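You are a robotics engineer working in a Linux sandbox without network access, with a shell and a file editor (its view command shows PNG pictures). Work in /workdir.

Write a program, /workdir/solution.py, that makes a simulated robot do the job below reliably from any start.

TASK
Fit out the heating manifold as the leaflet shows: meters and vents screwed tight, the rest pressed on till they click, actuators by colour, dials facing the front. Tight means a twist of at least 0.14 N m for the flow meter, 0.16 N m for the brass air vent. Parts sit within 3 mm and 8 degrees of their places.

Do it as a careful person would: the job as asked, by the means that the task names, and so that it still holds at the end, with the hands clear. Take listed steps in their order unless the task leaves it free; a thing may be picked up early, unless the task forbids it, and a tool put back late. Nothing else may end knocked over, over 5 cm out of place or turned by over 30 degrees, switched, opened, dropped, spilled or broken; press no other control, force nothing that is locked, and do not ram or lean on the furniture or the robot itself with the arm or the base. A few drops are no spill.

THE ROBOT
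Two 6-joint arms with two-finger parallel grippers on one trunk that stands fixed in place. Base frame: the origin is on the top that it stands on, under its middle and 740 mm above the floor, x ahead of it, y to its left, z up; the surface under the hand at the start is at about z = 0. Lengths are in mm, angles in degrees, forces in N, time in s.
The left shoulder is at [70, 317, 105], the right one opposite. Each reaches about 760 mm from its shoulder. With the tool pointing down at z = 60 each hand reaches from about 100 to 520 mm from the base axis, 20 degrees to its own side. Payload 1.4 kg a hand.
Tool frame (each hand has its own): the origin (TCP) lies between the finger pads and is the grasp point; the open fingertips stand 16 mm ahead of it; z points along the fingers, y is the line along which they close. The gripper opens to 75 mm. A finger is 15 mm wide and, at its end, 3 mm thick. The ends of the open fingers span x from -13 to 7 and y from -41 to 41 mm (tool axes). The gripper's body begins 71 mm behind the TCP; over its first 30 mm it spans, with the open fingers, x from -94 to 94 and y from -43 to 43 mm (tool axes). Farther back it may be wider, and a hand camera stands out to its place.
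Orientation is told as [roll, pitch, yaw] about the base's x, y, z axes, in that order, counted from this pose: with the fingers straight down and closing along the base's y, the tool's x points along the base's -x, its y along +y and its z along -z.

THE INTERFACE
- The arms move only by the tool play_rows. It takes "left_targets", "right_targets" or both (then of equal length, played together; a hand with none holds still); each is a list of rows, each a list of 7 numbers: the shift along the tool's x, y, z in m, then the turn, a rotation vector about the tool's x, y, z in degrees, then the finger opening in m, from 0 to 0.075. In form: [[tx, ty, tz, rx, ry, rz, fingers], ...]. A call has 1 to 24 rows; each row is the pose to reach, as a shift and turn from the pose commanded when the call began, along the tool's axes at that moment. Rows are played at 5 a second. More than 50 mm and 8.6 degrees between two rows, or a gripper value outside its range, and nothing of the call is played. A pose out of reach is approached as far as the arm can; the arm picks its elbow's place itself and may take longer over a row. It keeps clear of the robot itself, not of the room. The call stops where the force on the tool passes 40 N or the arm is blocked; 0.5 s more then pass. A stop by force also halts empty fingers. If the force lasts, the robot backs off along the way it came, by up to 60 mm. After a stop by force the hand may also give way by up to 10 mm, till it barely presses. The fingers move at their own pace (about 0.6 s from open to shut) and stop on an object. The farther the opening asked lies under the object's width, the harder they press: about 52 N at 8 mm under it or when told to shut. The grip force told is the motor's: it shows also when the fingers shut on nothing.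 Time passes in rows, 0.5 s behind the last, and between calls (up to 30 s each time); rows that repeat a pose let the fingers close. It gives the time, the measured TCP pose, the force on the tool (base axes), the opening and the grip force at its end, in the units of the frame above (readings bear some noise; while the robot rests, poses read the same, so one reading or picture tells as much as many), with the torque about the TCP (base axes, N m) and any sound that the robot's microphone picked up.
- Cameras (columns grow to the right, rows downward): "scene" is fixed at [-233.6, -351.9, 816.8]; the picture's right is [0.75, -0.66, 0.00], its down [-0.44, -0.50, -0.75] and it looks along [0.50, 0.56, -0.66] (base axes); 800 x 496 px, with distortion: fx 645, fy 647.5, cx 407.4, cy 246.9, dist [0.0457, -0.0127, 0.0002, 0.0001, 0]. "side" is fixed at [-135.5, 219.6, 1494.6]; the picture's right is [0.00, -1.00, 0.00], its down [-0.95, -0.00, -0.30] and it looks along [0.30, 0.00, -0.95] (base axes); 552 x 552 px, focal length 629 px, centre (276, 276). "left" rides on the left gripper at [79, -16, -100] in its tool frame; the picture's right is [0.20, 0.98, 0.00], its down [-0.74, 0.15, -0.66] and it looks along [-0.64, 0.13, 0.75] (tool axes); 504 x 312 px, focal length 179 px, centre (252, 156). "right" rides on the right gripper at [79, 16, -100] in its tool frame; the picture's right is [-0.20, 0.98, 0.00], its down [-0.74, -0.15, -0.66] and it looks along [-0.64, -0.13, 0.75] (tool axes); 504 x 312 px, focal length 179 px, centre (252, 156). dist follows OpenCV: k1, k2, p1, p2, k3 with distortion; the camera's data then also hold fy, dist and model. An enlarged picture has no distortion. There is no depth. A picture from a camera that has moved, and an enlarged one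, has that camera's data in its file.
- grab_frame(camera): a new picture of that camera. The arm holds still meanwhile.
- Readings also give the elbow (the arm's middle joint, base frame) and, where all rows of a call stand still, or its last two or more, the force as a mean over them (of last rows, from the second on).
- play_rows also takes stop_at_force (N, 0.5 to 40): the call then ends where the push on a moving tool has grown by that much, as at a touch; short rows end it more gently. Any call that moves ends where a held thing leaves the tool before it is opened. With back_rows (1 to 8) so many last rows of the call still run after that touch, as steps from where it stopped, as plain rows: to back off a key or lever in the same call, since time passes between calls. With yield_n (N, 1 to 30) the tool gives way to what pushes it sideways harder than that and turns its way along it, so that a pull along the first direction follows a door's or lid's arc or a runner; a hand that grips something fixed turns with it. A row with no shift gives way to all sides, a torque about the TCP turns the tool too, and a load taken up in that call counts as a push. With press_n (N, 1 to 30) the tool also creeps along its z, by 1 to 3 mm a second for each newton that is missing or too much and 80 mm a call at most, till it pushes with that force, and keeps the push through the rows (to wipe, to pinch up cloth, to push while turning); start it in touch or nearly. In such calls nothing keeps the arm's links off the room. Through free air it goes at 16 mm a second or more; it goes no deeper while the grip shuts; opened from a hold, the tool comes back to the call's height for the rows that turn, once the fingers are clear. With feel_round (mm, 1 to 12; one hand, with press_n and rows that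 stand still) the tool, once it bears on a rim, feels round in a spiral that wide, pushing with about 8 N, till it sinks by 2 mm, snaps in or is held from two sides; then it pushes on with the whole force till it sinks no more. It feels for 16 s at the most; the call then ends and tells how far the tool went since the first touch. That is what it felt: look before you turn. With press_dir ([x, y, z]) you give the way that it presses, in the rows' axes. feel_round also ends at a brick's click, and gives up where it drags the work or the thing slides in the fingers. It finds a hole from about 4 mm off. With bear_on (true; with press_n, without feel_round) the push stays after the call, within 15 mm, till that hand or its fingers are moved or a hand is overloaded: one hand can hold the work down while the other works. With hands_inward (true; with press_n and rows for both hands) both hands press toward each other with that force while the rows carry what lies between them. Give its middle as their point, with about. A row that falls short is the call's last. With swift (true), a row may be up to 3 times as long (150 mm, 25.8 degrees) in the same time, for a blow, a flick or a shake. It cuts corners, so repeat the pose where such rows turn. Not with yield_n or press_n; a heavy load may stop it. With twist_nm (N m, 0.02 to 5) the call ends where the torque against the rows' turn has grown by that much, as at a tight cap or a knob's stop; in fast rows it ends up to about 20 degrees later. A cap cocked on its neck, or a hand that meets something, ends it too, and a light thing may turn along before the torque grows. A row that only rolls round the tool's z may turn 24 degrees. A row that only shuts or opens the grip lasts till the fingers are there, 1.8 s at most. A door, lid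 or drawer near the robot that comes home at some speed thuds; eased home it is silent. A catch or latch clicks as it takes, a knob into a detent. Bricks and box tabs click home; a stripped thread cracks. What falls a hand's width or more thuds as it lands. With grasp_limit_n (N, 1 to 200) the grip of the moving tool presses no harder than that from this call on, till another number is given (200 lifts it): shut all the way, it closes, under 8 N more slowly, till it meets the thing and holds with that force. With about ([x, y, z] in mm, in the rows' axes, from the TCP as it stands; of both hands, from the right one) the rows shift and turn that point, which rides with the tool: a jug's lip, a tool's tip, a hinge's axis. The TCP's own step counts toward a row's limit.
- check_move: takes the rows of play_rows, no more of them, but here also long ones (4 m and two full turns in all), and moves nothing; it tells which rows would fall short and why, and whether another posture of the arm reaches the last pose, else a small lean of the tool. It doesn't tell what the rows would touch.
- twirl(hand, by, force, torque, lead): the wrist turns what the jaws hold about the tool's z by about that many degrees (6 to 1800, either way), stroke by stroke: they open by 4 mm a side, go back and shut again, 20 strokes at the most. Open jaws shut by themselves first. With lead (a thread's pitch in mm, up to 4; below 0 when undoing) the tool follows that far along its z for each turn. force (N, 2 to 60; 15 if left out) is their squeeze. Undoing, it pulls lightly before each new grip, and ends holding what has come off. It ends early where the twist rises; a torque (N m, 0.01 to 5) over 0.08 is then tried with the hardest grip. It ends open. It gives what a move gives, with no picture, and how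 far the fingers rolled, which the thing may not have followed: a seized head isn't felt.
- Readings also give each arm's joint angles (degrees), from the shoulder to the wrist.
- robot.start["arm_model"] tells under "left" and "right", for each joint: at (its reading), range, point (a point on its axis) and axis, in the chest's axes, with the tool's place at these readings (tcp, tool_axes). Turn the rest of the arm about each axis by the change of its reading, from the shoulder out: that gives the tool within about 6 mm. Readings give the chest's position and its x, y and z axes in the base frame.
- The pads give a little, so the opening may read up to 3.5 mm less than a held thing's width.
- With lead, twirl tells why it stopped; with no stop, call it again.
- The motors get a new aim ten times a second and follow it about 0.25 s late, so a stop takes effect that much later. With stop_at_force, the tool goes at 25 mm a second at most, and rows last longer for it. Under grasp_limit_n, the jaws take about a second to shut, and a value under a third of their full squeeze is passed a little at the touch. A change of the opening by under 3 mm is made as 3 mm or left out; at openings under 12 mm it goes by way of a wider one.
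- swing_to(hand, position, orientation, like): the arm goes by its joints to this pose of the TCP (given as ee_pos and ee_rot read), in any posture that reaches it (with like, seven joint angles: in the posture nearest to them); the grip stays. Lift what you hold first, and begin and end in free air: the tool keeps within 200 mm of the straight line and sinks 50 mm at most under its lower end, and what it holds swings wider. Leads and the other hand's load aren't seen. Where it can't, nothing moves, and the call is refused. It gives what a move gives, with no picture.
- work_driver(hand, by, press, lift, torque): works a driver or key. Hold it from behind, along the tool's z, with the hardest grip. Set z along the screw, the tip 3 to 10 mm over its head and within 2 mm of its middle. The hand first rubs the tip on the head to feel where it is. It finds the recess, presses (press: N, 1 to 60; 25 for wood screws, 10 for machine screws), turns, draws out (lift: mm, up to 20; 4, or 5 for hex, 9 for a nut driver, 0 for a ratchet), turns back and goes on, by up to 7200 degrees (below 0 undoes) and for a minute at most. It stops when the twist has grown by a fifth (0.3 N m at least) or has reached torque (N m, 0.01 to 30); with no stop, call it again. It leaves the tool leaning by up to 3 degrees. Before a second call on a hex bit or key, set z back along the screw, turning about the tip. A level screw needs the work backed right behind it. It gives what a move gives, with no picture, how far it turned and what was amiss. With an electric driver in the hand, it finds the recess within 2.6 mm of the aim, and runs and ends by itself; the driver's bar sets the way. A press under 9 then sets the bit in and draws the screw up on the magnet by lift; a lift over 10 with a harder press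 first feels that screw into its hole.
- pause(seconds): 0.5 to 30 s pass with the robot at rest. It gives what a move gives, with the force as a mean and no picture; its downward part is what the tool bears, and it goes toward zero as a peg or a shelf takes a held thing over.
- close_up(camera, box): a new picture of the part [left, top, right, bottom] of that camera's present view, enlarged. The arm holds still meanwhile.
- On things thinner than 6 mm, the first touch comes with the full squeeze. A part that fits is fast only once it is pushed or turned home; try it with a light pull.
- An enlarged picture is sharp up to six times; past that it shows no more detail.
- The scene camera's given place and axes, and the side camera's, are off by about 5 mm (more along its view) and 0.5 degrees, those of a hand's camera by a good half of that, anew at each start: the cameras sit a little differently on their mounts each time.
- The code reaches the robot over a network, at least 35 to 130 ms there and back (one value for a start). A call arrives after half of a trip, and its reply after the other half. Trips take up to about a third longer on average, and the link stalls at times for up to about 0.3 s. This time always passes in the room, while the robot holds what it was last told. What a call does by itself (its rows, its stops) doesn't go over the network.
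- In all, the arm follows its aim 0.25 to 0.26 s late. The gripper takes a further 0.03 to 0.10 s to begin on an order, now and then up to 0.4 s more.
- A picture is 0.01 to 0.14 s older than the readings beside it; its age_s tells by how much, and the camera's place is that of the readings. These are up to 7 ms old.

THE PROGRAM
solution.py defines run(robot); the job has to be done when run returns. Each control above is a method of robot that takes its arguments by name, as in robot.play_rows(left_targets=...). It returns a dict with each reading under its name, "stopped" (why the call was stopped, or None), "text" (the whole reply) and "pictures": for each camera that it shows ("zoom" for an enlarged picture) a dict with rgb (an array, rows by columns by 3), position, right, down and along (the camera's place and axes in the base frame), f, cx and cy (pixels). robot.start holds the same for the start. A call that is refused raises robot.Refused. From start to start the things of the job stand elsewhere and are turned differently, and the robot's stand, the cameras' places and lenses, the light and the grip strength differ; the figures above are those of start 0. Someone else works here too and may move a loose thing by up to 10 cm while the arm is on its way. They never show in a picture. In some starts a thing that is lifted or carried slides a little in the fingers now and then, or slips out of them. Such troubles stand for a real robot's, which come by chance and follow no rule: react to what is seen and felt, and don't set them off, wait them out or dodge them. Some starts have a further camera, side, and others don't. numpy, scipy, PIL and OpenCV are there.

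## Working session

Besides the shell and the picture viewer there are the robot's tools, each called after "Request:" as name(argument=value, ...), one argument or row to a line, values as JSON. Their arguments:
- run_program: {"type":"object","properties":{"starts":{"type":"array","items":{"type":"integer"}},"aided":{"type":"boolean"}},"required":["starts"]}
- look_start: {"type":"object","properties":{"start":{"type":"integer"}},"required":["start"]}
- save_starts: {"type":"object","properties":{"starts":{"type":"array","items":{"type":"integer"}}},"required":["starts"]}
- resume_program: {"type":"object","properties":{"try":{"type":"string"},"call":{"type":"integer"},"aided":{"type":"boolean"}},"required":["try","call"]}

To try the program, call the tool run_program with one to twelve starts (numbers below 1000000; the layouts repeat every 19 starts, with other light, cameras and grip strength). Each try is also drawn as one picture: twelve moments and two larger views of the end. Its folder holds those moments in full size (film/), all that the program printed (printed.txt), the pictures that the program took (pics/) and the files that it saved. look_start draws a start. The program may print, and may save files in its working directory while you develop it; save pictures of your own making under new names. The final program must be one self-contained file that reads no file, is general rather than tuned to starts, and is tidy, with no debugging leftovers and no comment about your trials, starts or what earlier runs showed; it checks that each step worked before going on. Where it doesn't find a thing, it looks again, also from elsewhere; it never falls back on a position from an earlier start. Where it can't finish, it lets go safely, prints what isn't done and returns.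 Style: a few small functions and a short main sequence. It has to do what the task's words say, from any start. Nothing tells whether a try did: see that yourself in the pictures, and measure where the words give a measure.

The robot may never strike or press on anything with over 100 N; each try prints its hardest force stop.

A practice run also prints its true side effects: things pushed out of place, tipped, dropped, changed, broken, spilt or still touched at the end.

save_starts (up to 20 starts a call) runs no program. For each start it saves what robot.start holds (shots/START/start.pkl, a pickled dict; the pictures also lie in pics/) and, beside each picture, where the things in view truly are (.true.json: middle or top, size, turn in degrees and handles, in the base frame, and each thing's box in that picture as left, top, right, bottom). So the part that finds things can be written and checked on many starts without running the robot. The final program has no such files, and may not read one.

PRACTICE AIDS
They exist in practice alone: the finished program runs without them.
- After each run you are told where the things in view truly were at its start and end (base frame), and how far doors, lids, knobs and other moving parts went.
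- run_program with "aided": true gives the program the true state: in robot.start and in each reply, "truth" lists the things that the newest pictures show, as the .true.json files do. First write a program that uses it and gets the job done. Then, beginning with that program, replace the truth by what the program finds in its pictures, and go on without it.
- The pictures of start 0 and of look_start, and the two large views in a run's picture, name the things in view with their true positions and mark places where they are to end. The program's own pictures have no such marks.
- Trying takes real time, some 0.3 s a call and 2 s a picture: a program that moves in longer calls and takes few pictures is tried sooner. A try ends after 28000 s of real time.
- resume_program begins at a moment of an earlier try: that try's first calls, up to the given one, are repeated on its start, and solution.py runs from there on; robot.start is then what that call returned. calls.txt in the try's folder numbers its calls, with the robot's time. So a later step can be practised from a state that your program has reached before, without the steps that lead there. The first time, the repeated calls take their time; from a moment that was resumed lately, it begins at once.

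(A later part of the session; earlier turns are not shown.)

```bash
cd /workdir; sed -n 1011,1420p tmp/built.py
```

```text
    middle, across = thing.centre(), view.T[:3, :2].T
    points = middle + grid(*[np.linspace(-1.4, 1.4, 32) * thing.radius] * 2).T @ across
    points = points[view.shows(view.project(points))]
    first, _ = cast([thing, *others, *view.gripper], view.T[:3, 3], points)
    own = np.array([solid in thing.solids for solid in first], bool)
    if not own.any() or all(first):
        return 0.0, 1e-6
    tones = sample(view.tones(1), view.project(points)[None])[0]
    change = tones[own] - np.median(tones[~first.astype(bool)], axis=0)
    paints = [solid.paint for solid in first[own]]
    evidence = resemblance(change, np.array([TONES[paint] for paint in paints]), "mirror" in paints)
    return np.sum(evidence, axis=1) * (thing.radius * 2.8 / 31) ** 2


def racked(T):
    return 12 < T[2, 3] < 30 and T[2, 2] > 0.9


def has_room(part, T, others):
    return clearance(others, balls_at(shift(z=10 * racked(T)) @ T, part.balls)[None])[0] > -7


def fit_at(views, part, rest, mark, place, others):
    """The best pose of a part that rests with a mark near a place, and how well the views bear it out."""
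    trial, tries = Thing(part.solids), []
    x, y = grid(*[range(-15, 16, 3)] * 2)
    for yaw in [0] if all_round(part, rest) else range(0, 360, 20):
        turned = rz(yaw) @ rest
        trial.T = shift(*(place - apply(turned, (0, 0, mark)))[:2]) @ turned
        poses = shift(x, y) @ trial.T
        scores = sum(rate_poses(view, trial, poses, 2) for view in views[:3])
        if has_room(part, poses[scores.argmax()], others):
            tries.append((scores.max(), poses[scores.argmax()]))
    found = [(None, 0, 0, 0)]
    for _, trial.T in sorted(tries, key=lambda t: -t[0])[:3]:
        trial.T, _ = refine(views, trial, [5, 4, 3], [6, 6, 1, 0.2, 0.2, 12], others, step=3)
        found.append((trial.T, *judge(views, trial, others)))
    return max(found, key=lambda f: f[1] * f[3])


def judge(views, thing, others):
    """How well views bear a thing out: edges, likeness of the colours and the weight of that evidence."""
    x, y = grid(*[(-4, -2, 0, 2, 4)] * 2)
    poses, edges, colours = shift(x, y) @ thing.T, [], []
    for view in views:
        scores = rate_poses(view, thing, poses, 1.5, [*others, *view.gripper], 3)
        edges.append(scores.max())
        colours.append(colour_evidence(view, Thing(thing.solids, poses[scores.argmax()]), others))
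    gained, most = np.mean(colours, axis=0)
    return np.mean(edges), gained / most, gained


def likely_places(bench, top, part, rest, others, count):
    """A part's marks, and where they may be if it rests so: over the rack's holes, or where a top view has their paint."""
    for paint, mark in MARKS[part.kind].items():
        height = apply(rest, (0, 0, mark))[2]
        if racked(rest):
            places = apply(bench.rack.T, np.insert(RACK_HOLES[part.kind], 2, height, axis=1))
        else:
            height = 15 * round((height + 4) / 15)
            places = peaks(cells(bench, height), patches(top(height), paint or part.colour))
        free = (clearance(others, np.insert(places, 3, 0, axis=1)[:, None]) > 4) & (places[:, 0] > -20)
        yield from ((mark, place) for place in places[free][:count])


def sightings(bench, views, top, part, count):
    """Poses that a part may have, each with the weight of the evidence for it."""
    found, others = [], bench.visible() + bench.placed(POSTS)
    for rest in rests(part):
        for mark, place in likely_places(bench, top, part, rest, others + bench.placed(STAND), count):
            near = best_views(views, place, screens(bench), 4)
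            if near:
                T, edges, likeness, weight = fit_at(near, part, rest, mark, place, others)
                if racked(rest) and edges > 0.35:
                    found.append((edges * max(weight, 200), T))
                elif edges > 0.3 and edges * likeness > (0.05 if part.kind in RACK_HOLES else 0.12):
                    rare = T[2, 2] < -0.9 or part.kind == "dial" and T[2, 2] > 0.9
                    found.append((edges * weight * (0.4 if rare else 1), T))
    return found


def locate(bench, views):
    """Gives a place to each part without one that the views show."""
    top = cache(partial(top_view, bench, views))
    for greys in (False, True, True):
        missing = [part for part in bench.parts if part.T is None and (greys or part.kind != "dial")]
        found = [(weight, name, T) for name, part in {part.name: part for part in missing}.items()
                 for weight, T in sightings(bench, views, top, part, 4 + sum(p.name == name for p in missing))]
        for weight, name, T in sorted(found, key=lambda entry: -entry[0]):
            part = next((part for part in missing if part.name == name and part.T is None), None)
            if part and has_room(part, T, bench.visible()):
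                part.T = T


def locate_anew(bench, views, points):
    """Finds the parts that lay among some points of the table afresh; one that is not seen keeps its place if that is free."""
    before = {part: part.T for part in bench.parts if part.T is not None and not (part.seated or racked(part.T))
              and norm(points - part.centre(), axis=-1).min() < 40}
    for part in before:
        part.T = None
    locate(bench, views)
    for (part, T), twin in product(before.items(), bench.parts):
        if twin.name == part.name and twin.T is None and has_room(twin, T, bench.visible()):
            twin.T = T


def find_leaflet(bench):
    leaflet, middle = bench.leaflet, bench.manifold.T @ shift(210, -330)
    leaflet.T = middle
    views = best_views(bench.views, middle[:3, 3], [bench.manifold], 5)
    x, y, yaw = grid(range(-60, 61, 5), range(-150, 151, 5), range(-14, 15, 2))
    poses = middle @ shift(x, y) @ rz(yaw)
    scores = sum(rate_poses(view, leaflet, poses, 3, [bench.manifold, *view.gripper], 8) for view in views)
    leaflet.T = poses[scores.argmax()]


def find_rack(bench):
    """Finds the rack by the meters and vents that stand in it."""
    points, top = cells(bench, 60), top_view(bench, bench.views, 60)
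    match = dict(meter=patches(top, "glass"), vent=patches(top, "brass"))
    anchors = peaks(points, match["meter"])[:12]
    k, x, y, yaw = grid(range(len(anchors)), (-4, 0, 4), (-4, 0, 4), range(-60, 61, 2))
    poses = shift(*anchors[k.astype(int), :2].T) @ shift(x, y) @ rz(yaw) @ shift(64)
    scores = 0
    for kind, holes in RACK_HOLES.items():
        at = apply(inv(bench.manifold.T) @ poses, np.insert(holes, 2, 0, axis=1))
        corner = apply(inv(bench.manifold.T), points[0, 0])
        scores = scores + sample(match[kind], (at - corner)[..., 1::-1] / CELL + 0.5).clip(-0.1, 0.4).sum(1)
    stock = {part: shift(*hole) @ rests(part)[1] for kind, holes in RACK_HOLES.items()
             for part, hole in zip((part for part in bench.parts if part.kind == kind), holes)}
    full = Thing(RACK + [Solid(s.paint, apply(T, s.points)) for part, T in stock.items() for s in part.solids],
                 poses[scores.argmax()])
    views = best_views(bench.views, full.centre(), screens(bench), 5)
    bench.rack.T, _ = refine(views, full, [8, 6, 5, 4, 3], [6, 6, 0.5, 0.1, 0.1, 5], [bench.manifold], step=3)
    for part, T in stock.items():
        part.T = bench.rack.T @ T


def tour(bench, points, views, most, enough=0.25):
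    """Adds pictures to the views till a sheet of points has been seen well enough."""
    seen = sum((view.worth(points, screens(bench)) for view in views), np.zeros(points.shape[:2]))
    for arm in sorted(bench.arms, key=lambda arm: norm(points.mean((0, 1)) - arm.foot[:3, 3])):
        pool, flat = bench.lookouts(arm), points.reshape(-1, 3)
        gains = np.vstack([steepness(arm.camera(some)[:, 2, 3:] - flat[:, 2], in_sight(arm, some, flat)).astype(np.float32)
                           for some in np.array_split(pool, 16)])
        gains *= (norm(flat - arm.foot[:3, 3], axis=1) < 700) & (flat[:, 0] > 0)
        novelty = np.ones(len(pool))
        for _ in range(most):
            worth = (1 - np.exp(-gains / 0.25)) @ np.exp(-seen.ravel() / enough) / len(flat) * novelty
            if worth.max() < 0.006:
                break
            novelty = np.minimum(novelty, unlike(pool, pool[worth.argmax()]) / 60)
            with suppress(Setback):
                bench.travel(arm, pool[worth.argmax()])
                views.append(arm.look())
                seen += views[-1].worth(points, screens(bench))
        bench.park(arm)


def read_labels(bench):
    """The colours of the rear bar's labels, from left to right."""
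    spots = apply(bench.manifold.T @ BARS[1], np.array([box((-19.2,), (y - 17, y, y + 17), (57, 73)) for y in PORTS])[:, :, None])
    changes = np.zeros((4, 3))
    for view in bench.views:
        flat = spots.reshape(-1, 3)
        _, depth = cast([bench.manifold, *view.gripper], view.T[:3, 3], flat)
        clear = (depth > norm(flat - view.T[:3, 3], axis=1) - 1) & view.shows(view.project(flat))
        if clear.all() and view.T[0, 3] < flat[0, 0] - 60:
            tones = np.median(sample(view.tones(1), view.project(flat).reshape(4, -1, 2)), axis=1)
            changes += tones - tones.mean(0)
    return max(permutations(ZONES), key=lambda order: (changes * [TONES[colour] for colour in order]).sum())


def survey(bench):
    """Learns where everything is."""
    for _ in range(3):
        find_manifold(bench)
        bench.views = []
        for arm in bench.arms:
            bench.park(arm)
        if all(calibrate(bench, arm) for arm in bench.arms):
            break
    else:
        raise Setback("the manifold was not found")
    for enough in (0.25, 1):
        tour(bench, cells(bench, 10, 12), bench.views, 12, enough)
        for part in bench.parts:
            part.T = None
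        find_leaflet(bench)
        find_rack(bench)
        locate(bench, bench.views)
        if all(part.T is not None for part in bench.parts):
            break
    bench.zones = read_labels(bench)
    bench.manifold = Thing(bench.manifold.solids + label_solids(bench.zones), bench.manifold.T)
    bench.unexplored = []


# ---------------------------------------------------------------- planning

EASY, BACK = 6, 40
THREADED = ("meter", "vent")
# How far above its seat a part meets each edge that it has to pass.
EDGES = dict(meter=[7.5], vent=[7.5], collar=[73, 37.5], actuator=[12.4], handle=[10], dial=[24.3])


class Grasp:
    """A way to hold a part: the tool's pose in the part's frame, the width there, and how much it is avoided."""

    def __init__(self, tool, width, cost=0):
        self.tool, self.width, self.cost = tool, width, cost
        self.steep, self.by_wall = tool[2, 2] < -0.93, width < 8


def across(width, height, ahead, pitches, turn=np.eye(4), cost=0):
    """Grasps of the point at a height on a part's axis, which lies so far ahead of the TCP."""
    return [Grasp(shift(z=height) @ turn @ ry(-pitch) @ DOWN @ shift(z=-ahead), width, cost) for pitch in pitches]


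STEEP, FLAT = (0, 8, -15, 15, -30, 30, 45), (60, 75, 90, 110, 130, -50, -70, -90, -110, -130)
GRASPS = dict(
    meter=across(19, 57, 0, STEEP) + across(19, 48, 8, FLAT),
    vent=across(34, 44, 0, STEEP) + across(32, 33, 3, FLAT),
    collar=across(33, 11, 9, STEEP) + across(33, 11, 4, FLAT) + across(33, 17, 11, (*STEEP, 51), cost=3)
    + [grasp for side, lean in product((-1, 1), (0, 14, 28))
       for grasp in across(5, 22, 8, (0, 12, -12), shift(1.5, 13.6 * side) @ rx(-lean * side), cost=2 + lean / 20)],
    actuator=across(42, 40, 0, STEEP) + across(42, 40, 5, FLAT) + across(42, 42, 10, STEEP, cost=3)
    + across(42, 17, 5, (110, 130, -110, -130), cost=2)
    + [grasp for side, ahead in product((90, -90), (2, 11)) for grasp in across(52, 26, ahead, (0, 7), rx(side), cost=2 + ahead / 5)],
    handle=across(18, 10, 8, STEEP) + across(60, 15, 10, (68, *FLAT), rz(90))
    + across(16, 8, 10, STEEP, rx(90)) + across(16, 8, 10, STEEP, rx(90) @ rz(180)),
    dial=across(14, 55, 0, STEEP, rz(90)) + across(40, 51, 6, STEEP)
    + [grasp for angle in (0, -25, 25, -50, 50, 130, 155, 180, 205, 230)
       for grasp in across(40, 51, 11.5, FLAT[:5], rx(angle), cost=abs(angle) > 0)])


def spins(part):
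    """The turns about its axis that leave a part the same."""
    return rz(np.arange(0, 360, 180 if part.kind in ("handle", "dial") else 15))


def lift_of(part, T):
    """How far a part has to rise straight up to get clear; 0 on the table, which it leaves along the tool."""
    return EDGES[part.kind][0] + 25 if T[2, 3] > 75 else 25 * racked(T)


def way_eases(bench, arm, part, T, openings, ways):
    """The least gap (mm) or joint reserve (degrees) at tool poses and on the ways (poses, openings) from them."""
    reach, things = reserve(arm.joints(T)), bench.obstacles(arm, part)
    ease = np.where(T[..., 2, 2] < 0.1, np.minimum(reach + 1, 12), -99)
    for way, openings in [(T, openings), *ways]:
        for opening in np.unique(openings):
            k = (ease > -3) & (openings == opening)
            q = arm.reaching(way[k])
            room, q = reserve(q) + 6, np.nan_to_num(q)
            ease[k] = np.min([ease[k], room, clearance(things, arm.balls(q, opening), 12), arm.self_gaps(q, opening) - 5], 0)
    k = ease > -3
    blind = clearance(things, balls_at(T[k], SIGHT_LINE * (1, arm.side, 1, 1)), 1) < 0
    ease[k] = np.minimum(ease[k], np.where(blind, 3.5, 12))
    for bad in bench.bad_poses:
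        ease = ease - 3 * (norm(((T - bad) * (2, 2, 2, 0.04)).reshape(*T.shape[:-2], 16), axis=-1) < 1.4)
    return np.where(ease > -3, np.minimum(ease, 8 + ease / 10) + np.minimum(reach, 30) / 30, -99)


def eases(bench, arm, part, poses, grasps, lifted=True):
    """How freely an arm takes or leaves a part, by pose, grasp and spin."""
    T = np.asarray(poses)[:, None, None] @ spins(part) @ np.array([grasp.tool for grasp in grasps])[:, None]
    widths, costs = np.array([(grasp.width, grasp.cost) for grasp in grasps]).T[..., None]
    lift = lift_of(part, poses[0])
    openings = opening_for(widths, poses[0])
    ways = [(T @ shift(z=-k * max(BACK, lift - 15)), openings) for k in (0.5, 1)]
    ways += [(shift(z=k * lift) @ T, widths) for k in (0.4, 0.7, 1) if lift and lifted]
    return way_eases(bench, arm, part, T, openings, ways) - costs - T[..., 2, 2]


def opening_for(width, T):
    return np.minimum(width + (10 if T[2, 3] > 75 else 14), 75)


def roomy_opening(bench, arm, part, grasp, T):
    """The opening that leaves the fingers as much room round a part as they have beside them."""
    q, things = arm.reaching(T @ shift(z=np.array([0, -12, -24]))), bench.obstacles(arm, part)
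    openings = np.minimum(opening_for(grasp.width, part.T) + np.array([0, 4, 8, 12]) * (not grasp.by_wall), 75)
    rooms = [min((opening - grasp.width) / 2, clearance(things, balls_at(arm.tool(q), finger_balls(opening))).min() + 1)
             for opening in openings]
    return openings[np.argmax(rooms)]


def pick_ease(bench, part, T):
    return max(eases(bench, arm, part, [T], GRASPS[part.kind]).max() for arm in bench.arms)


def free_poses(bench, part):
    """Poses at free places of the table in which a part can be left for a while."""
    points = cells(bench, 15, 8).reshape(-1, 3)
    room = clearance(bench.visible(part) + bench.walls + bench.placed(STAND), np.insert(points, 3, 0, axis=1)[:, None], 110)
    room = np.where((room > 45) & (points[:, 0] > 110), room, -1e3)
    for bad in bench.bad_poses:
        room[norm(points - bad[:3, 3], axis=1) < 70] -= 60
    left, right = (norm(points - arm.foot[:3, 3], axis=1) for arm in bench.arms)
    poses = []
    for off in (abs(left - 400), abs(right - 400), abs(left - 290), abs(right - 290), *[np.maximum(left, right)] * 2):
        place = points[(room - 0.4 * off).argmax()]
        room = np.where(norm(points - place, axis=1) < 100, -1e3, room)
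        poses += [shift(*place[:2]) @ rz(yaw) @ rest for rest in rests(part)[:1 + (part.kind in ("collar", "actuator"))]
                  for yaw in ([0] if all_round(part, rest) else range(0, 360, 30))]
    return np.array(poses)


def route(bench, part, seat, grasps, takes):
    """The first move on a part's easiest way to its seat: ease, arm, grasp and the part's next pose.

    `takes` tells how easily each arm gets each grasp now. Where no grasp serves at both ends, the part
    is left on the table and taken anew, twice at the most.
    """
    every = grasps + [grasp for grasp in GRASPS[part.kind] if grasp not in grasps]
    goals = seat @ rz(np.arange(0, 180, 15)) if part.kind == "dial" else seat[None]
    puts = np.array([eases(bench, arm, part, goals, every) for arm in bench.arms])
    if part.kind in THREADED:
        puts = np.min([np.roll(puts, k, -1) for k in range(4)], 0)
    puts -= np.array([1.5 * (not grasp.steep) + 99 * grasp.by_wall for grasp in every])[:, None]
    onward = puts
    if np.minimum(takes, onward.max((1, 3))[:, :len(grasps)]).max() < EASY:
        spots = free_poses(bench, part)
        stays = np.array([eases(bench, arm, part, spots, every) for arm in bench.arms])
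        worth = puts.max((1, 3))
        for _ in range(2):
            spot_worth = np.minimum(stays.max(3), worth[:, None]).max((0, 2)) - 2
            relays = np.minimum(stays, spot_worth[:, None, None]) + stays / 100
            worth = np.maximum(worth, relays.max((1, 3)))
        goals, onward = np.r_[goals, spots], np.concatenate([onward, relays], 1)
    onward, takes = onward[:, :, :len(grasps)], takes[:, None, :, None]
    total = np.minimum(takes, onward) + (takes + onward) / 20
    arm, goal, grasp, spin = np.unravel_index(total.argmax(), total.shape)
    return total.max(), bench.arms[arm], grasps[grasp], goals[goal] @ spins(part)[spin]


def plan_pick(bench, part, seat):
    """The ease of a part's way to its seat, and the arm, the grasp and the tool's pose for its first pick."""
    grasps = GRASPS[part.kind]
    takes = np.array([eases(bench, arm, part, [part.T], grasps)[0] for arm in bench.arms])
    ease, arm, grasp, _ = route(bench, part, seat, grasps, takes.max(2))
    spin = takes[bench.arms.index(arm), grasps.index(grasp)].argmax()
    return ease, arm, grasp, part.T @ spins(part)[spin] @ grasp.tool


def shove_starts(bench, part, way):
    """Where shut fingers can begin to shove a part one way: just behind it or, less surely, set on its top.

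    Gives arms, tool poses, their eases, how much they are avoided, and how far the fingers go before the part follows.
    """
    azimuth, lean, roll = grid(range(0, 360, 30), range(0, 73, 12), range(0, 360, 30))
    turns = rz(azimuth) @ ry(-lean) @ rz(roll - azimuth) @ DOWN @ shift(z=-16)
    middle, balls = apply(part.T, part.bulk), balls_at(part.T, part.balls)
    ahead, aside = apply(inv(shift(*middle) @ rz(heading(way))), balls[:, :3])[:, :2].T
    behind = middle + way * ((ahead - balls[:, 3])[abs(aside) < balls[:, 3] + 8].min() - 13)
    top = min(part.corners()[:, 2].max(), (balls[:, 2] + balls[:, 3])[np.hypot(ahead, aside) < 20].max())
    for place, cost, slack in (((*behind[:2], 0.28 * top), 0, 9), ((*middle[:2], top), 7, 0)):
        T = shift(*place) @ turns
        T = T[clearance([part], balls_at(T, finger_balls(0))) > 3] if slack else T
        for arm in bench.arms if len(T) else ():
            yield arm, T, way_eases(bench, arm, part, T, 0, [(T @ shift(z=-BACK), 0)]), cost, slack


def plan_shove(bench, part):
    """How shut fingers shove a hemmed-in part into the open: ease, arm, the tool's pose and its shift."""
    things, options, best = bench.visible(part) + bench.walls + bench.placed(STAND), [], (-99, None, None, None)
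    for direction, length in product(range(0, 360, 20), (35, 65, 105)):
        way = apply(rz(direction), (1, 0, 0))
        path = shift(*np.outer(way * length, np.linspace(0, 1, 8)))
        gaps = clearance(things, balls_at(path @ part.T, part.balls), 8)
        if gaps.min() > min(gaps[0], 3) - 2 and gaps[-1] >= 8:
            after = pick_ease(bench, part, path[-1] @ part.T) - 1
            room = clearance(things, np.array([[(*apply(path[-1], part.centre())[:2], 70, 0)]]), 80)[0]
            options.append((after, after / 10 + gaps.mean() / 4 + room / 15 - length / 70 - 6, way, length))
    for after, bonus, way, length in sorted(options, key=lambda option: -option[0] - option[1]):
        for arm, T, ease, cost, slack in shove_starts(bench, part, way) if after + bonus > best[0] else ():
            k, path = np.argsort(-ease + T[:, 2, 2])[:60], shift(*np.outer(way * (length + slack), (1, 0.8, 0.55, 0.3)))
            ease = np.minimum(ease[k], way_eases(bench, arm, part, path[0] @ T[k], 0, [(S @ T[k], 0) for S in path[1:]]))
            ease = ease - 2 * (1 + T[k, 2, 2])
            best = max(best, (min(ease.max(), after) + bonus - cost, arm, T[k[ease.argmax()]], path[0]), key=lambda b: b[0])
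    return best


# ---------------------------------------------------------------- looking closely


def about(point, T):
    """The motion T as made about a point."""
    return shift(*point) @ T @ shift(*-point)


def any_pose(arm, part, starts, offsets, spread, things=()):
    """Like refine, for a part in close pictures, from poses that differ widely; each is tried at some offsets."""
    whole, trial, tries = arm.look(), Thing(part.lifted_solids if part is arm.held else part.solids), []
    for trial.T in starts:
        scores = rate_poses(whole, trial, offsets @ trial.T, 2, whole.gripper, 3)
        tries.append((scores.max(), offsets[scores.argmax()] @ trial.T))
    tries = [part.T] + [T for _, T in sorted(tries, key=lambda t: -t[0])[:400] if has_room(part, T, things)][:30]
    view, others, fits = arm.zoom(apply(np.array(tries), part.points).reshape(-1, 3)), [*things, *whole.gripper], []
    for trial.T in tries:
        trial.T, support = refine([view], trial, [5, 4, 3, 2, 1.5, 1, 0.7], spread, others)
        fits.append((support * len(outline(trial, view.T[:3, 3], 2, others)[0]) ** 0.5, trial.T, support))
    return max(fits, key=lambda fit: fit[0])[1:]


def tumbled(part):
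    """A part turned in all ways, with the middle of its bulk at the origin."""
    return pose(Rotation.random(2500 if part.kind == "dial" else 400, random_state=0).as_matrix()) @ shift(*-part.bulk)
```

```bash
cd /workdir; sed -n 1421,1720p tmp/built.py
```

```text
def loose_fits(bench, arm, part, whole):
    """Fits of a loose part to close pictures, with the support that each has to spare: first as it was,
    then in any of its rests, then leaning in any way."""
    things, seen = bench.visible(part), Thing(part.solids, part.T)
    others = [*things, *whole.gripper]
    turn = 0 if all_round(part, part.T) else 20
    x, y, yaw = grid(range(-12, 13, 2), range(-12, 13, 2), range(-turn, turn + 1, 5))
    poses = shift(x, y) @ about(apply(part.T, part.bulk), rz(yaw)) @ part.T
    seen.T = poses[(rate_poses(whole, seen, poses, 2, others, 3) - np.hypot(x, y) / 400).argmax()]
    view = arm.zoom(seen.corners())
    T, support = refine([view], seen, [4, 3, 2, 1, 0.7], [4, 4, 2.5, 0.3, 0.3, 8], others)
    fits_any_turn = part.kind == "dial" and abs(T[2, 0]) > 0.9
    yield T, support - (0.3 if racked(T) else 0.65 if fits_any_turn else 0.4)
    resting = np.concatenate([rz(np.arange(0, 360, 6)) @ T @ shift(*-part.bulk) for T in RESTS[part.kind]])
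    place, offsets = apply(part.T, part.bulk), shift(*grid(*[np.arange(-38.5, 39, 3.5)] * 2))
    for turns, tilt in () if racked(part.T) else ((resting, 0.3), (tumbled(part), 12)):
        heights = -apply(turns, part.points)[..., 2].min(1)
        x, y = (place + np.outer(heights - place[2], unit(whole.T[:3, 3] - place)))[:, :2].T
        T, support = any_pose(arm, part, shift(x, y, heights) @ turns, offsets, [4, 4, 3, tilt, tilt, 12], things)
        yield T, support - 0.5


def coloured_like(bench, view, part, T):
    """Of the loose parts of a part's kind, the one whose colour a view shows at a pose."""
    twins = [twin for twin in bench.parts if twin.kind == part.kind and not twin.seated]
    others = [thing for thing in bench.visible(part) if thing not in twins or norm(thing.T[:3, 3] - T[:3, 3]) > 30]
    gains = [colour_evidence(view, Thing(part_solids(twin.kind, twin.colour), T), others)[0] + 25 * (twin is part) for twin in twins]
    return twins[np.argmax(gains)]


def inspect(bench, arm, part):
    """Fits a loose part's pose to close pictures, and tells whether it has hardly changed.

    If they don't show the part, it is lost; once it is found again, a poorer fit will do.
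    """
    whole, likeness = arm.look(), []
    for T, spare in loose_fits(bench, arm, part, whole):
        likeness.append(np.divide(*colour_evidence(whole, Thing(part.solids, T), bench.visible(part))))
        moved, turned = norm(apply(T, part.middle) - part.centre()), norm(to_twist(T @ inv(part.T))[3:])
        if spare + 0.1 * part.doubted > 0 and (likeness[-1] > 0 or racked(T) or spare > 0.15 and moved < 20):
            twin = coloured_like(bench, whole, part, T)
            twin.T, twin.doubted = T, False
            if twin is not part:
                break
            return moved < 9 and turned < 13
        if len(likeness) == 2 and max(likeness) < 0:
            break
    raise Lost(f"the {part.name} is not where it was")


def see_held(arm):
    """Fits the held part's pose in the fingers to close pictures."""
    part, tool = arm.held, arm.tool()
    others, whole = [arm.gripper()], arm.look()
    x, z, pitch = grid(range(-8, 9, 2), range(-8, 13, 2), range(-28, 29, 4))
    poses = tool @ shift(x, 0, z) @ about(np.array([0, 0, 6.0]), ry(pitch)) @ arm.hold
    rates = rate_poses(whole, Thing(part.lifted_solids, part.T), poses, 1.5, others, 3) - np.sqrt(x ** 2 + z ** 2 + pitch ** 2 / 4) / 120
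    guesses = np.array([part.T, poses[np.where(pitch == 0, rates, -9).argmax()], poses[rates.argmax()]])
    view = arm.zoom(apply(guesses, part.points).reshape(-1, 3))
    fits = [refine([view], Thing(part.lifted_solids, T), [3, 2, 1, 0.7], [2, 1.5, 2, 1.5, 4, 1.5], others, tool) for T in guesses]
    T, support = max(fits, key=lambda fit: fit[1] - angle_between(fit[0][:3, 2], part.T[:3, 2]) / 100)
    if support > 0.35:
        part.T, arm.hold = T, inv(tool) @ T
    elif not arm.grasp.by_wall:
        x, z = grid(*[range(-12, 13, 3)] * 2)
        starts = shift(*apply(part.T, part.bulk)) @ tumbled(part)
        T, support = any_pose(arm, part, starts, tool @ shift(x, 0, z) @ inv(tool), [4, 4, 4, 12, 12, 12])
        if support > 0.6:
            part.T, arm.hold = T, inv(tool) @ T
            raise Setback(f"the {part.name} has turned in the fingers")


def see_seat(bench, arm, seat):
    """Corrects the arm's place by close pictures of the manifold round a seat."""
    views = [arm.zoom(seat[:3, 3] + box((-50, 0, 50), (-70, 0, 70), (-15, 25)), 0), arm.look()]
    others = [arm.gripper(), *(part for part in bench.parts if part.seated or part is arm.held)]
    T, support = refine(views, bench.manifold, [5, 3, 2, 1, 0.7], [4, 4, 4, 0.4, 0.4, 0.4], others)
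    if support < 0.4:
        raise Setback("the manifold is not seen well")
    arm.local = bench.manifold.T @ inv(T) @ arm.local
    arm.take(arm.reply)


def look_at(bench, part, sides=(UP,)):
    """Takes a hand camera to where it sees a part closely from one of some sides; gives that arm."""
    point, choices = apply(part.T, part.bulk), []
    for arm in bench.arms:
        pool = bench.lookouts(arm)
        eyes, distance = arm.camera(pool)[:, :3, 3], in_sight(arm, pool, point + box(*[(-20, 20)] * 3)).mean(1)
        _, free = cast(bench.visible(part) + bench.placed(POSTS), point, eyes)
        worth = np.exp(12 * (unit(eyes - point) @ unit(np.array(sides)).T).max(1)) / np.maximum(distance, 150) * np.where(free > distance, 1, 0.1)
        choices.append((worth.max(), arm, pool[worth.argmax()]))
    worth, arm, q = max(choices, key=lambda choice: choice[0])
    if not worth:
        raise Setback(f"the {part.name} can't be seen")
    bench.travel(arm, q)
    return arm


def see_stem(bench, dial):
    """Looks from the side at a dial that leans on something, as it hides its stem from above."""
    arm = look_at(bench, dial, [0.8 * UP + side * dial.T[:3, 0] for side in (1, -1)])
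    roll, pitch = grid(range(-30, 31, 3), (-8, 0, 8))
    starts = dial.T @ about(dial.bulk, rx(roll) @ ry(pitch))
    T, support = any_pose(arm, dial, starts, shift(*grid(*[range(-9, 10, 3)] * 2)), [4, 4, 3, 8, 8, 8], bench.visible(dial))
    if support > 0.45:
        dial.T = T


def search(bench, part, near):
    """Looks for a part and its neighbours round a place, then all over the bench, and has a close look at what is like it."""
    for arm in bench.arms:
        arm.grip(75)
    x, y = np.mgrid[-160:161:20, -160:161:20]
    views, part.T, part.doubted = [], None, False
    for points, most, count in ((np.dstack([x + near[0], y + near[1], 0 * x + 10]), 4, 2), (cells(bench, 10, 12), 14, 8)):
        tour(bench, points, views, most, 1)
        locate_anew(bench, views, points)
        part.T = None
        found = sightings(bench, views, cache(partial(top_view, bench, views)), part, 4 + count)
        for _, part.T in sorted(found, key=lambda entry: -entry[0])[:count]:
            with suppress(Setback):
                inspect(bench, look_at(bench, part), part)
                part.doubted = True
                return
        part.T = None


# ---------------------------------------------------------------- moving the parts


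class Lost(Setback):
    """The part in work is not where it was thought to be."""


def close_on(arm, part, grasp, T):
    """Brings the open fingers round a part along the tool, and grips it."""
    back = max(BACK, lift_of(part, part.T) - 15)
    arm.way_out = T @ shift(z=-back)
    arm.settle(T @ shift(z=12 - back), arm.way_out, 1.2)
    arm.line(T, 4)
    if (inv(T) @ arm.tool())[2, 3] < -9:
        raise (Setback if part.seated else Lost)("the fingers are held up")
    arm.grip(0)
    if not -6 < arm.width - grasp.width < 3:
        raise (Setback if part.seated and arm.width > 5 else Lost)(f"the fingers missed the {part.name}")
    arm.held, arm.hold, arm.grasp, arm.taken_at = part, inv(T) @ part.T, grasp, T


def release(arm):
    """Lets go of the held part where it is and takes the fingers away."""
    part, arm.held = arm.held, None
    T = arm.tool()
    arm.grip(opening_for(arm.grasp.width, part.T))
    arm.way_out = T @ shift(z=-max(BACK, lift_of(part, part.T) - 15))
    arm.withdraw()


def pick(bench, part, arm, grasp, T):
    tool = inv(part.T) @ T
    arm.grip(roomy_opening(bench, arm, part, grasp, T))
    bench.travel(arm, arm.reaching(T @ shift(z=-BACK - 5)))
    if not inspect(bench, arm, part):
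        return
    T, lift = part.T @ tool, lift_of(part, part.T)
    close_on(arm, part, grasp, T)
    arm.way_out = shift(z=lift) @ T if lift else arm.way_out
    arm.withdraw()


def shove(bench, part, arm, T, move):
    """Shoves a part over the table with the shut fingers, which press a little if they are set on its top."""
    bench.bad_poses.append(T)
    arm.grip(0, 10)
    bench.travel(arm, arm.reaching(T @ shift(z=-BACK)))
    before, on_top = part.centre(), apply(T, (0, 0, 16))[2] > part.centre()[2]
    if not inspect(bench, arm, part):
        return bench.bad_poses.pop()
    T = shift(*(part.centre() - before)) @ T
    arm.way_out = T @ shift(z=-BACK)
    arm.settle(T @ shift(z=-8), T @ shift(z=-22), 1.5)
    arm.line(T, 3)
    pressing = dict(press_n=4, press_dir=(-T[2, :3]).tolist()) if on_top else {}
    arm.play([arm.aim] * (1 + 9 * on_top), **pressing)
    start = apply(arm.tool(), arm.point())
    for beyond in (0, 15, 30):
        arm.line(shift(*beyond * unit(move[:2, 3])) @ move @ T, 4.5, **pressing)
        gone = apply(arm.tool(), arm.point()) - start
        if norm(gone[:2] - move[:2, 3]) < 13:
            break
    part.T, arm.lead = shift(*0.85 * gone[:2]) @ part.T, np.zeros(6)
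    arm.rest() if on_top else arm.play([arm.q])
    arm.way_out = shift(z=8) @ arm.tool() @ shift(z=-BACK)
    arm.withdraw()
    inspect(bench, arm, part)


def set_down(bench, arm, P):
    part, T = arm.held, P @ inv(arm.hold)
    bench.bad_poses.append(T)
    bench.travel(arm, arm.reaching(T @ shift(z=-BACK)))
    see_held(arm)
    T = P @ inv(arm.hold)
    arm.way_out = T @ shift(z=-BACK)
    arm.settle(shift(z=10) @ T, shift(z=22) @ T, 2)
    arm.line(shift(z=-2.5) @ T, 3)
    if height(part, P) > 9:
        raise Setback(f"something lies under the {part.name}")
    bench.bad_poses.pop()
    part.T = shift(*(part.T - P)[:2, 3]) @ P
    release(arm)


def put_back(bench, arm):
    """Leaves the held part where it was taken."""
    T = shift(z=3) @ arm.taken_at
    above = shift(z=25) @ T if racked(T @ arm.hold) else T @ shift(z=-BACK)
    bench.travel(arm, arm.reaching(above))
    arm.settle(between(above, T, 10)[0], above, 2)
    arm.line(T, 3)
    arm.held.T = arm.taken_at @ inv(arm.grasp.tool)
    release(arm)


def height(part, seat):
    return part.T[2, 3] - seat[2, 3]


def on_axis(part, seat, rise=0):
    """The pose of a part at a height over its seat, with the turn that it has."""
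    return shift(z=rise) @ seat @ rz(heading((inv(seat) @ part.T)[:3, 0]))


def press(arm, seat, forces):
    """Presses the held part down with each force in turn for as long as it sinks, till it clicks."""
    part, lead = arm.held, arm.lead
    T = on_axis(part, seat) @ inv(arm.hold)
    for force in forces:
        before = np.inf
        while not arm.clicked() and -8 < height(part, seat) < before - 3:
            before, arm.lead = height(part, seat), lead + arm.strain(force)
            arm.line(shift(z=before - 5) @ T, 3)
    arm.lead = lead
    arm.line(shift(z=height(part, seat)) @ T, 4)


def put_on(bench, arm, seat):
    """Lines the held part up over its seat and lowers it till it is engaged."""
    part, edges = arm.held, EDGES[arm.held.kind]

    def above(rise):
        return shift(z=rise) @ seat @ inv(arm.hold)

    bench.bad_poses.append(above(0))
    bench.travel(arm, arm.reaching(above(lift_of(part, seat)), arm.point()))
    for nudge in (0, -2.2, 2.2, -4.4, 4.4):
        arm.way_out = above(lift_of(part, seat))
        arm.settle(above(edges[0] + 10), above(edges[0] + 22), 8)
        arm.lead = arm.aim - arm.q
        see_seat(bench, arm, seat)
        see_held(arm)
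        aside = shift(*nudge * unit((arm.camera() - seat)[:3, 3])[:2])
        for edge in edges:
            arm.settle(aside @ above(edge + 4), aside @ above(edge + 16), 0.6)
            arm.line(aside @ above(edge - 10), 3)
            if height(part, seat) > edge - 4:
                break
        if part.kind in THREADED:
            part.seated = thread_caught(bench, arm, seat)
        else:
            press(arm, seat, (0, 4, 7))
            part.seated = arm.clicked() or -4 < height(part, seat) < edges[-1] - 3.2
        if part.seated:
            return bench.bad_poses.clear()
        arm.withdraw()
    raise Setback(f"the {part.name} does not go on")


# ---------------------------------------------------------------- fastening

TIGHT, TURNING_GRIP = 0.22, dict(meter=44, vent=25)


def free_arc(bench, arm, seat):
    """How far the hand can turn the held part on its seat, either way from where it is."""
    grasp = Grasp(inv(arm.hold), arm.grasp.width)
    free = eases(bench, arm, arm.held, [on_axis(arm.held, seat)], [grasp], lifted=False)[0, 0]
    free = free > min(3, free[0] - 1)
    return [15 * sign * np.argmin(np.r_[free[::sign][sign > 0:][:12], False]) for sign in (1, -1)]


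def swivel(arm, seat, T, start, end, **options):
    """Takes the tool along an arc about a seat's axis; the angles count from the pose T."""
    angles = np.linspace(start, end, int(abs(end - start) / 7) + 2)[1:]
    return arm.follow(about(seat[:3, 3], rz(angles)) @ T, **options)


def thread_caught(bench, arm, seat):
    """Gives a lowered part its first turn, and tries it with a light pull."""
```

```bash
cd /workdir; sed -n '1721,$p' tmp/built.py
```

```text
    part = arm.held
    swivel(arm, seat, arm.tool(arm.aim - arm.lead), 0, max(free_arc(bench, arm, seat)[1], -120))
    T, before = on_axis(part, seat, EDGES[part.kind][0]) @ inv(arm.hold), height(part, seat)
    arm.way_out = shift(z=25) @ T
    arm.line(shift(z=14) @ T, 3)
    caught = height(part, seat) - before < 3.5
    if caught:
        arm.line(T, 4)
    return caught


def regrasp(bench, part, seat):
    """Grips a part that is on its seat from above."""
    grasps = [grasp for grasp in GRASPS[part.kind] if grasp.steep and not grasp.cost]
    ease = np.array([eases(bench, arm, part, [part.T], grasps, lifted=False)[0] for arm in bench.arms])
    k, g, spin = np.unravel_index(ease.argmax(), ease.shape)
    take_seated(bench, bench.arms[k], part, grasps[g], part.T @ spins(part)[spin] @ grasps[g].tool)
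    return bench.arms[k]


def take_seated(bench, arm, part, grasp, T):
    bench.bad_poses.append(T)
    arm.grip(roomy_opening(bench, arm, part, grasp, T))
    bench.travel(arm, arm.reaching(T @ shift(z=-max(BACK, lift_of(part, part.T) - 15))))
    see_seat(bench, arm, part.T)
    close_on(arm, part, grasp, T)
    bench.bad_poses.pop()


def tighten(bench, arm, seat):
    """Screws the held part down, stroke by stroke, till two strokes running end at the twist that makes it tight."""
    part, angle, stops = arm.held, 0, 0
    start, end = free_arc(bench, arm, seat)
    start, end = min(start, max(end, -60) + 135), max(end, min(start, 60) - 135)
    T = on_axis(part, seat, 4) @ inv(arm.hold)
    for _ in range(2400 // max(start - end, 30)):
        arm.held = None
        arm.grip(arm.grasp.width + 10)
        swivel(arm, seat, T, angle, start)
        arm.grip(0, TURNING_GRIP[part.kind])
        if arm.width < arm.grasp.width - 6:
            raise Lost(f"the {part.name} has left its port")
        arm.held = part
        stops = stops + 1 if swivel(arm, seat, T, start, end, twist_nm=TIGHT) else 0
        angle = heading((arm.tool() @ inv(T))[:3, 0])
        if stops == 2:
            return
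    raise Setback(f"the {part.name} does not get tight")


def turn_dial(bench, part, seat):
    """Turns a dial in its socket till it is as the seat has it; gives the arm that holds it then."""
    grasps = [grasp for grasp in GRASPS["dial"] if grasp.tool[2, 2] < -0.7 and not grasp.cost]
    by_faces = np.array([[grasp.width < 20] for grasp in grasps])
    for attempt in range(4):
        yaw, tries = heading((inv(seat) @ part.T)[:3, 0]), []
        for arm, end in product(bench.arms, (-yaw, 360 * np.sign(yaw) - yaw)):
            angles = np.linspace(0, end, 25)
            ease = np.minimum.accumulate(eases(bench, arm, part, part.T @ rz(angles), grasps, lifted=False))
            worth = np.minimum(ease, 5) * 100 + ease * 3 + 30 * by_faces - abs(end - angles)[:, None, None] - abs(end) / 20
            worth[-1] += 40 + 100 * attempt
            k, g, spin = np.unravel_index(worth.argmax(), worth.shape)
            tries.append((worth.max(), arm, grasps[g], spins(part)[spin], angles[k], k == 24))
        _, arm, grasp, spin, angle, arrived = max(tries, key=lambda t: t[0])
        T = part.T @ spin @ grasp.tool
        take_seated(bench, arm, part, grasp, T)
        swivel(arm, seat, T, 0, angle, twist_nm=0.3)
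        if arrived:
            return arm
        leave_seated(arm, seat)
    raise Setback("the dial can't be turned to the front")


def leave_seated(arm, seat):
    part = arm.held
    part.T = on_axis(part, seat, np.clip(height(part, seat), 0, 8))
    release(arm)


def fasten(bench, part, seat):
    """Screws or presses home a part that is on its seat."""
    arm = next((arm for arm in bench.arms if arm.held), None)
    if arm and (part.kind == "dial" or not (arm.grasp.steep or arm.clicked())):
        arm = leave_seated(arm, seat)
    arm = arm or (turn_dial(bench, part, seat) if part.kind == "dial" else regrasp(bench, part, seat))
    if part.kind in THREADED:
        tighten(bench, arm, seat)
    else:
        press(arm, seat, (10, 17, 23, 28, 32))
    leave_seated(arm, seat)
    if part.kind == "dial" and not faces_front(bench, part, seat):
        raise Setback("the dial does not face the front")
    if stands_high(bench, arm, part, seat) if part.kind in THREADED else not arm.clicked():
        raise Setback(f"the {part.name} is not home")
    part.T, part.fitted = on_axis(part, seat), True


def stands_high(bench, arm, part, seat):
    """Whether a close picture shows a part well above its seat."""
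    see_seat(bench, arm, seat)
    part.T = on_axis(part, seat)
    view, others = arm.zoom(part.corners()), [*bench.visible(part), arm.gripper()]
    T, support = refine([view], part, [4, 3, 2, 1, 0.7], [0.7, 0.7, 4, 1, 1, 6], others)
    return support > 0.55 and T[2, 3] - seat[2, 3] > 3.5


def faces_front(bench, dial, seat):
    """Looks at a dial in its socket from the front, and tells whether its printed side is turned straight there."""
    arm = look_at(bench, dial, [2 * UP - seat[:3, 0]])
    see_seat(bench, arm, seat)
    view, others, level = arm.zoom(dial.corners(), 16), [bench.manifold, arm.gripper()], shift(z=height(dial, seat)) @ seat
    T, _ = max((refine([view], Thing(dial.solids, level @ rz(yaw)), [4, 3, 2, 1, 0.7], [1, 1, 4, 1, 1, 15], others)
                for yaw in range(-80, 81, 20)), key=lambda fit: fit[1])
    y, z = np.mgrid[-12:12:0.4, 39:63:0.4]
    grey = sample(view.smooth, view.project(apply(T, np.dstack([0 * y - 7, y, z])))).mean(-1)
    printed, yaw = np.mean(grey < 0.8 * cv2.GaussianBlur(grey, (0, 0), 4)) > 0.015, heading((inv(seat) @ T)[:3, 0])
    dial.T = level @ rz(yaw + 180 * (abs(yaw) < 25 and not printed))
    return printed and abs(yaw) < 4.5


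# ---------------------------------------------------------------- the job


def seats(bench):
    """What goes where, in the leaflet's order."""
    front, rear = (bench.manifold.T @ bar for bar in BARS)
    return ([("meter", front @ shift(0, y, 86)) for y in PORTS]
            + [("collar", front @ shift(0, y, 83.2)) for y in PORTS]
            + [("vent", bar @ shift(0, VENT_Y, 86)) for bar in (front, rear)]
            + [(f"{colour} actuator", rear @ shift(0, y, 88.6)) for y, colour in zip(PORTS, bench.zones)]
            + [(f"{colour} handle", bar @ shift(0, VALVE_Y, 90.7) @ rz(90)) for colour, bar in (("blue", rear), ("red", front))]
            + [("dial", bar @ shift(0, DIAL_Y, 84.5)) for bar in (rear, front)])


def fetch(bench, part, seat):
    """Picks a part up, or first shoves it into the open."""
    if part.kind == "dial" and part.T[2, 2] > 0.7:
        see_stem(bench, part)
    ease, *plan = plan_pick(bench, part, seat)
    if ease < max(4 - 0.6 * len(bench.bad_poses), -1) and not lift_of(part, part.T):
        shove_ease, *shove_plan = plan_shove(bench, part)
        if shove_ease > (-20 if ease < -1 else ease + 1):
            return shove(bench, part, *shove_plan)
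    if ease < -1:
        raise Lost(f"the {part.name} is out of reach")
    bench.bad_poses.append(plan[-1])
    pick(bench, part, *plan)
    bench.bad_poses.pop()


def deliver(bench, arm, seat):
    """Takes the held part to its seat, or to a place where it can be gripped better."""
    see_held(arm)
    takes = np.array([[20 if other is arm else -99] for other in bench.arms])
    ease, _, _, P = route(bench, arm.held, seat, [Grasp(inv(arm.hold), arm.grasp.width)], takes)
    if ease < -2:
        put_back(bench, arm)
        raise Setback("the part sits badly in the fingers")
    (put_on if P[2, 3] > 75 else set_down)(bench, arm, P)


def recover(bench, part, seat, trouble):
    """Frees the hands after a setback, and looks for the part if it is lost."""
    lost = isinstance(trouble, Lost)
    for arm in bench.arms:
        with suppress(Setback):
            if arm.held and (arm.width < arm.grasp.width - 6 or "left the tool" in str(trouble)):
                arm.held, lost = None, True
            if arm.held and part.seated:
                leave_seated(arm, seat)
            if not arm.held and arm.way_out is not None and arm.opening < 1 < arm.width:
                arm.grip(min(arm.width + 12, 75))
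            arm.withdraw()
    if lost:
        part.seated = False
        with suppress(Setback):
            search(bench, part, seat[:3, 3] if part.T is None else part.centre())


def install(bench, name, seat):
    """Gets one part onto its seat and fast; tells whether that worked."""
    spare = [part for part in bench.parts if part.name == name and not part.fitted]
    part, setbacks = max(spare, key=lambda part: -99 if part.T is None else pick_ease(bench, part, part.T)), 0
    bench.sounds.clear()
    for _ in range(30):
        holder = next((arm for arm in bench.arms if arm.held), None)
        try:
            if part.T is None:
                raise Lost(f"the {name} has not been seen")
            elif part.seated:
                fasten(bench, part, seat)
                return True
            elif holder:
                deliver(bench, holder, seat)
            else:
                fetch(bench, part, seat)
        except Setback as trouble:
            recover(bench, part, seat, trouble)
            setbacks += 1
            if setbacks > 10:
                break
    return False


def clear_hands(bench):
    """Leaves the hands empty and out of the way."""
    for arm in bench.arms:
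        with suppress(Setback):
            if arm.held:
                put_back(bench, arm)
    for arm in bench.arms:
        with suppress(Setback):
            bench.park(arm)


def run(robot):
    bench = Bench(robot)
    try:
        survey(bench)
    except Setback as trouble:
        print(f"Nothing is fitted: {trouble}.")
        return
    todo = seats(bench)
    while todo and install(bench, *todo[0]):
        del todo[0]
    clear_hands(bench)
    print(f"Not fitted: {', '.join(name for name, _ in todo)}." if todo else "All parts are fitted.")
```

```bash
cd /workdir; cat dev/sv.py | head -30; ls runs/074_start223 | head -30; grep -h "MB" runs/07*/printed.txt | cut -c1-150
```

```text
import sys,pickle,glob,json,time
sys.path[:0]=['/workdir/src','/workdir/dev']
from f_find import *
from show import sheet
import dbg
def load(f):
    b=pickle.load(open(f,'rb'))
    for v in b.views: v.smooth=cv2.GaussianBlur(v.rgb.astype(np.float32),(0,0),0.8)
    return b
def surveyed(s): return load(sorted(glob.glob(f'/workdir/runs/*_start{s}/states/*_survey.pkl'))[-1])
def topimg(b,h=14,views=None,k=2):
    P=cells(b,h);tot=0;W=1e-9
    for v in views or b.views:
        w=v.worth(P,[b.manifold]);tot=tot+w[...,None]*np.log(sample(v.smooth,v.project(P))+6);W=W+w
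    im=np.clip(np.exp(tot/W[...,None])*1.3,0,255).astype(np.uint8)
    im[(W>0.003)!=cv2.erode((W>0.003)*1.0,np.ones((3,3)))]=(0,0,255);im[(W>0.1)!=cv2.erode((W>0.1)*1.0,np.ones((3,3)))]=(0,255,0)
    im=cv2.resize(im,None,fx=k,fy=k)
    for t in b.visible(b.manifold):
        for s in t.solids:
            u=(apply(inv(b.manifold.T)@t.T,s.points)-(-340,-640,0))[:,1::-1]/CELL*k+k/2
            cv2.polylines(im,[cv2.convexHull(u.astype(np.int32))],True,(0,255,255) if s.paint in('white','wood','mirror') else (255,255,255))
    return im[::-1,::-1]
calls.txt
film
film.png
log.txt
pics
printed.txt
snaps
solution.py
states
steps 18 [] calls 1471 MB 633 cpu 223 []
steps 18 [] calls 1503 MB 636 cpu 238 ['506 the collar is not where it was', '1260 the red handle has turned in ']
steps 18 ['17 FAILED'] calls 1671 MB 633 cpu 382 ['994 the green is not where it was', '1290 the fingers missed the blue h']
steps 18 [] calls 1639 MB 592 cpu 217 ['970 a pose is out of reach', '1501 stopped in row 5 (left hand):', '1603 the dial does not face the fr']
steps 18 [] calls 1846 MB 598 cpu 237 ['1228 the blue handle does not go o', '1311 the blue handle does not go o', '1526 the fingers missed the dial',
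steps 18 [] calls 1501 MB 611 cpu 217 ['1382 stopped in row 6 (left hand):']
steps 18 [] calls 1720 MB 779 cpu 306 ['1335 the dial is not where it was', '1592 a pose is out of reach']
steps 18 [] calls 1718 MB 606 cpu 280 ['1501 the dial is not where it was']
steps 18 [] calls 1548 MB 578 cpu 297 []
steps 18 [] calls 1487 MB 576 cpu 326 ['681 the collar is not where it was']
steps 18 [] calls 1579 MB 611 cpu 331 ['1010 stopped in row 4 (right hand)']
steps 18 [] calls 1689 MB 736 cpu 385 ['686 the collar is out of reach']
steps 18 [] calls 1525 MB 618 cpu 346 ['488 the collar is not where it was', '1304 the red handle has turned in ']
steps 18 [] calls 1579 MB 579 cpu 329 ['561 a pose is out of reach', '1272 the blue handle is not home', '1459 the dial does not face the fr']
steps 18 [] calls 1688 MB 595 cpu 369 ['709 there is no free way', '711 there is no free way', '713 there is no free way', '1327 the blue handle does 
```

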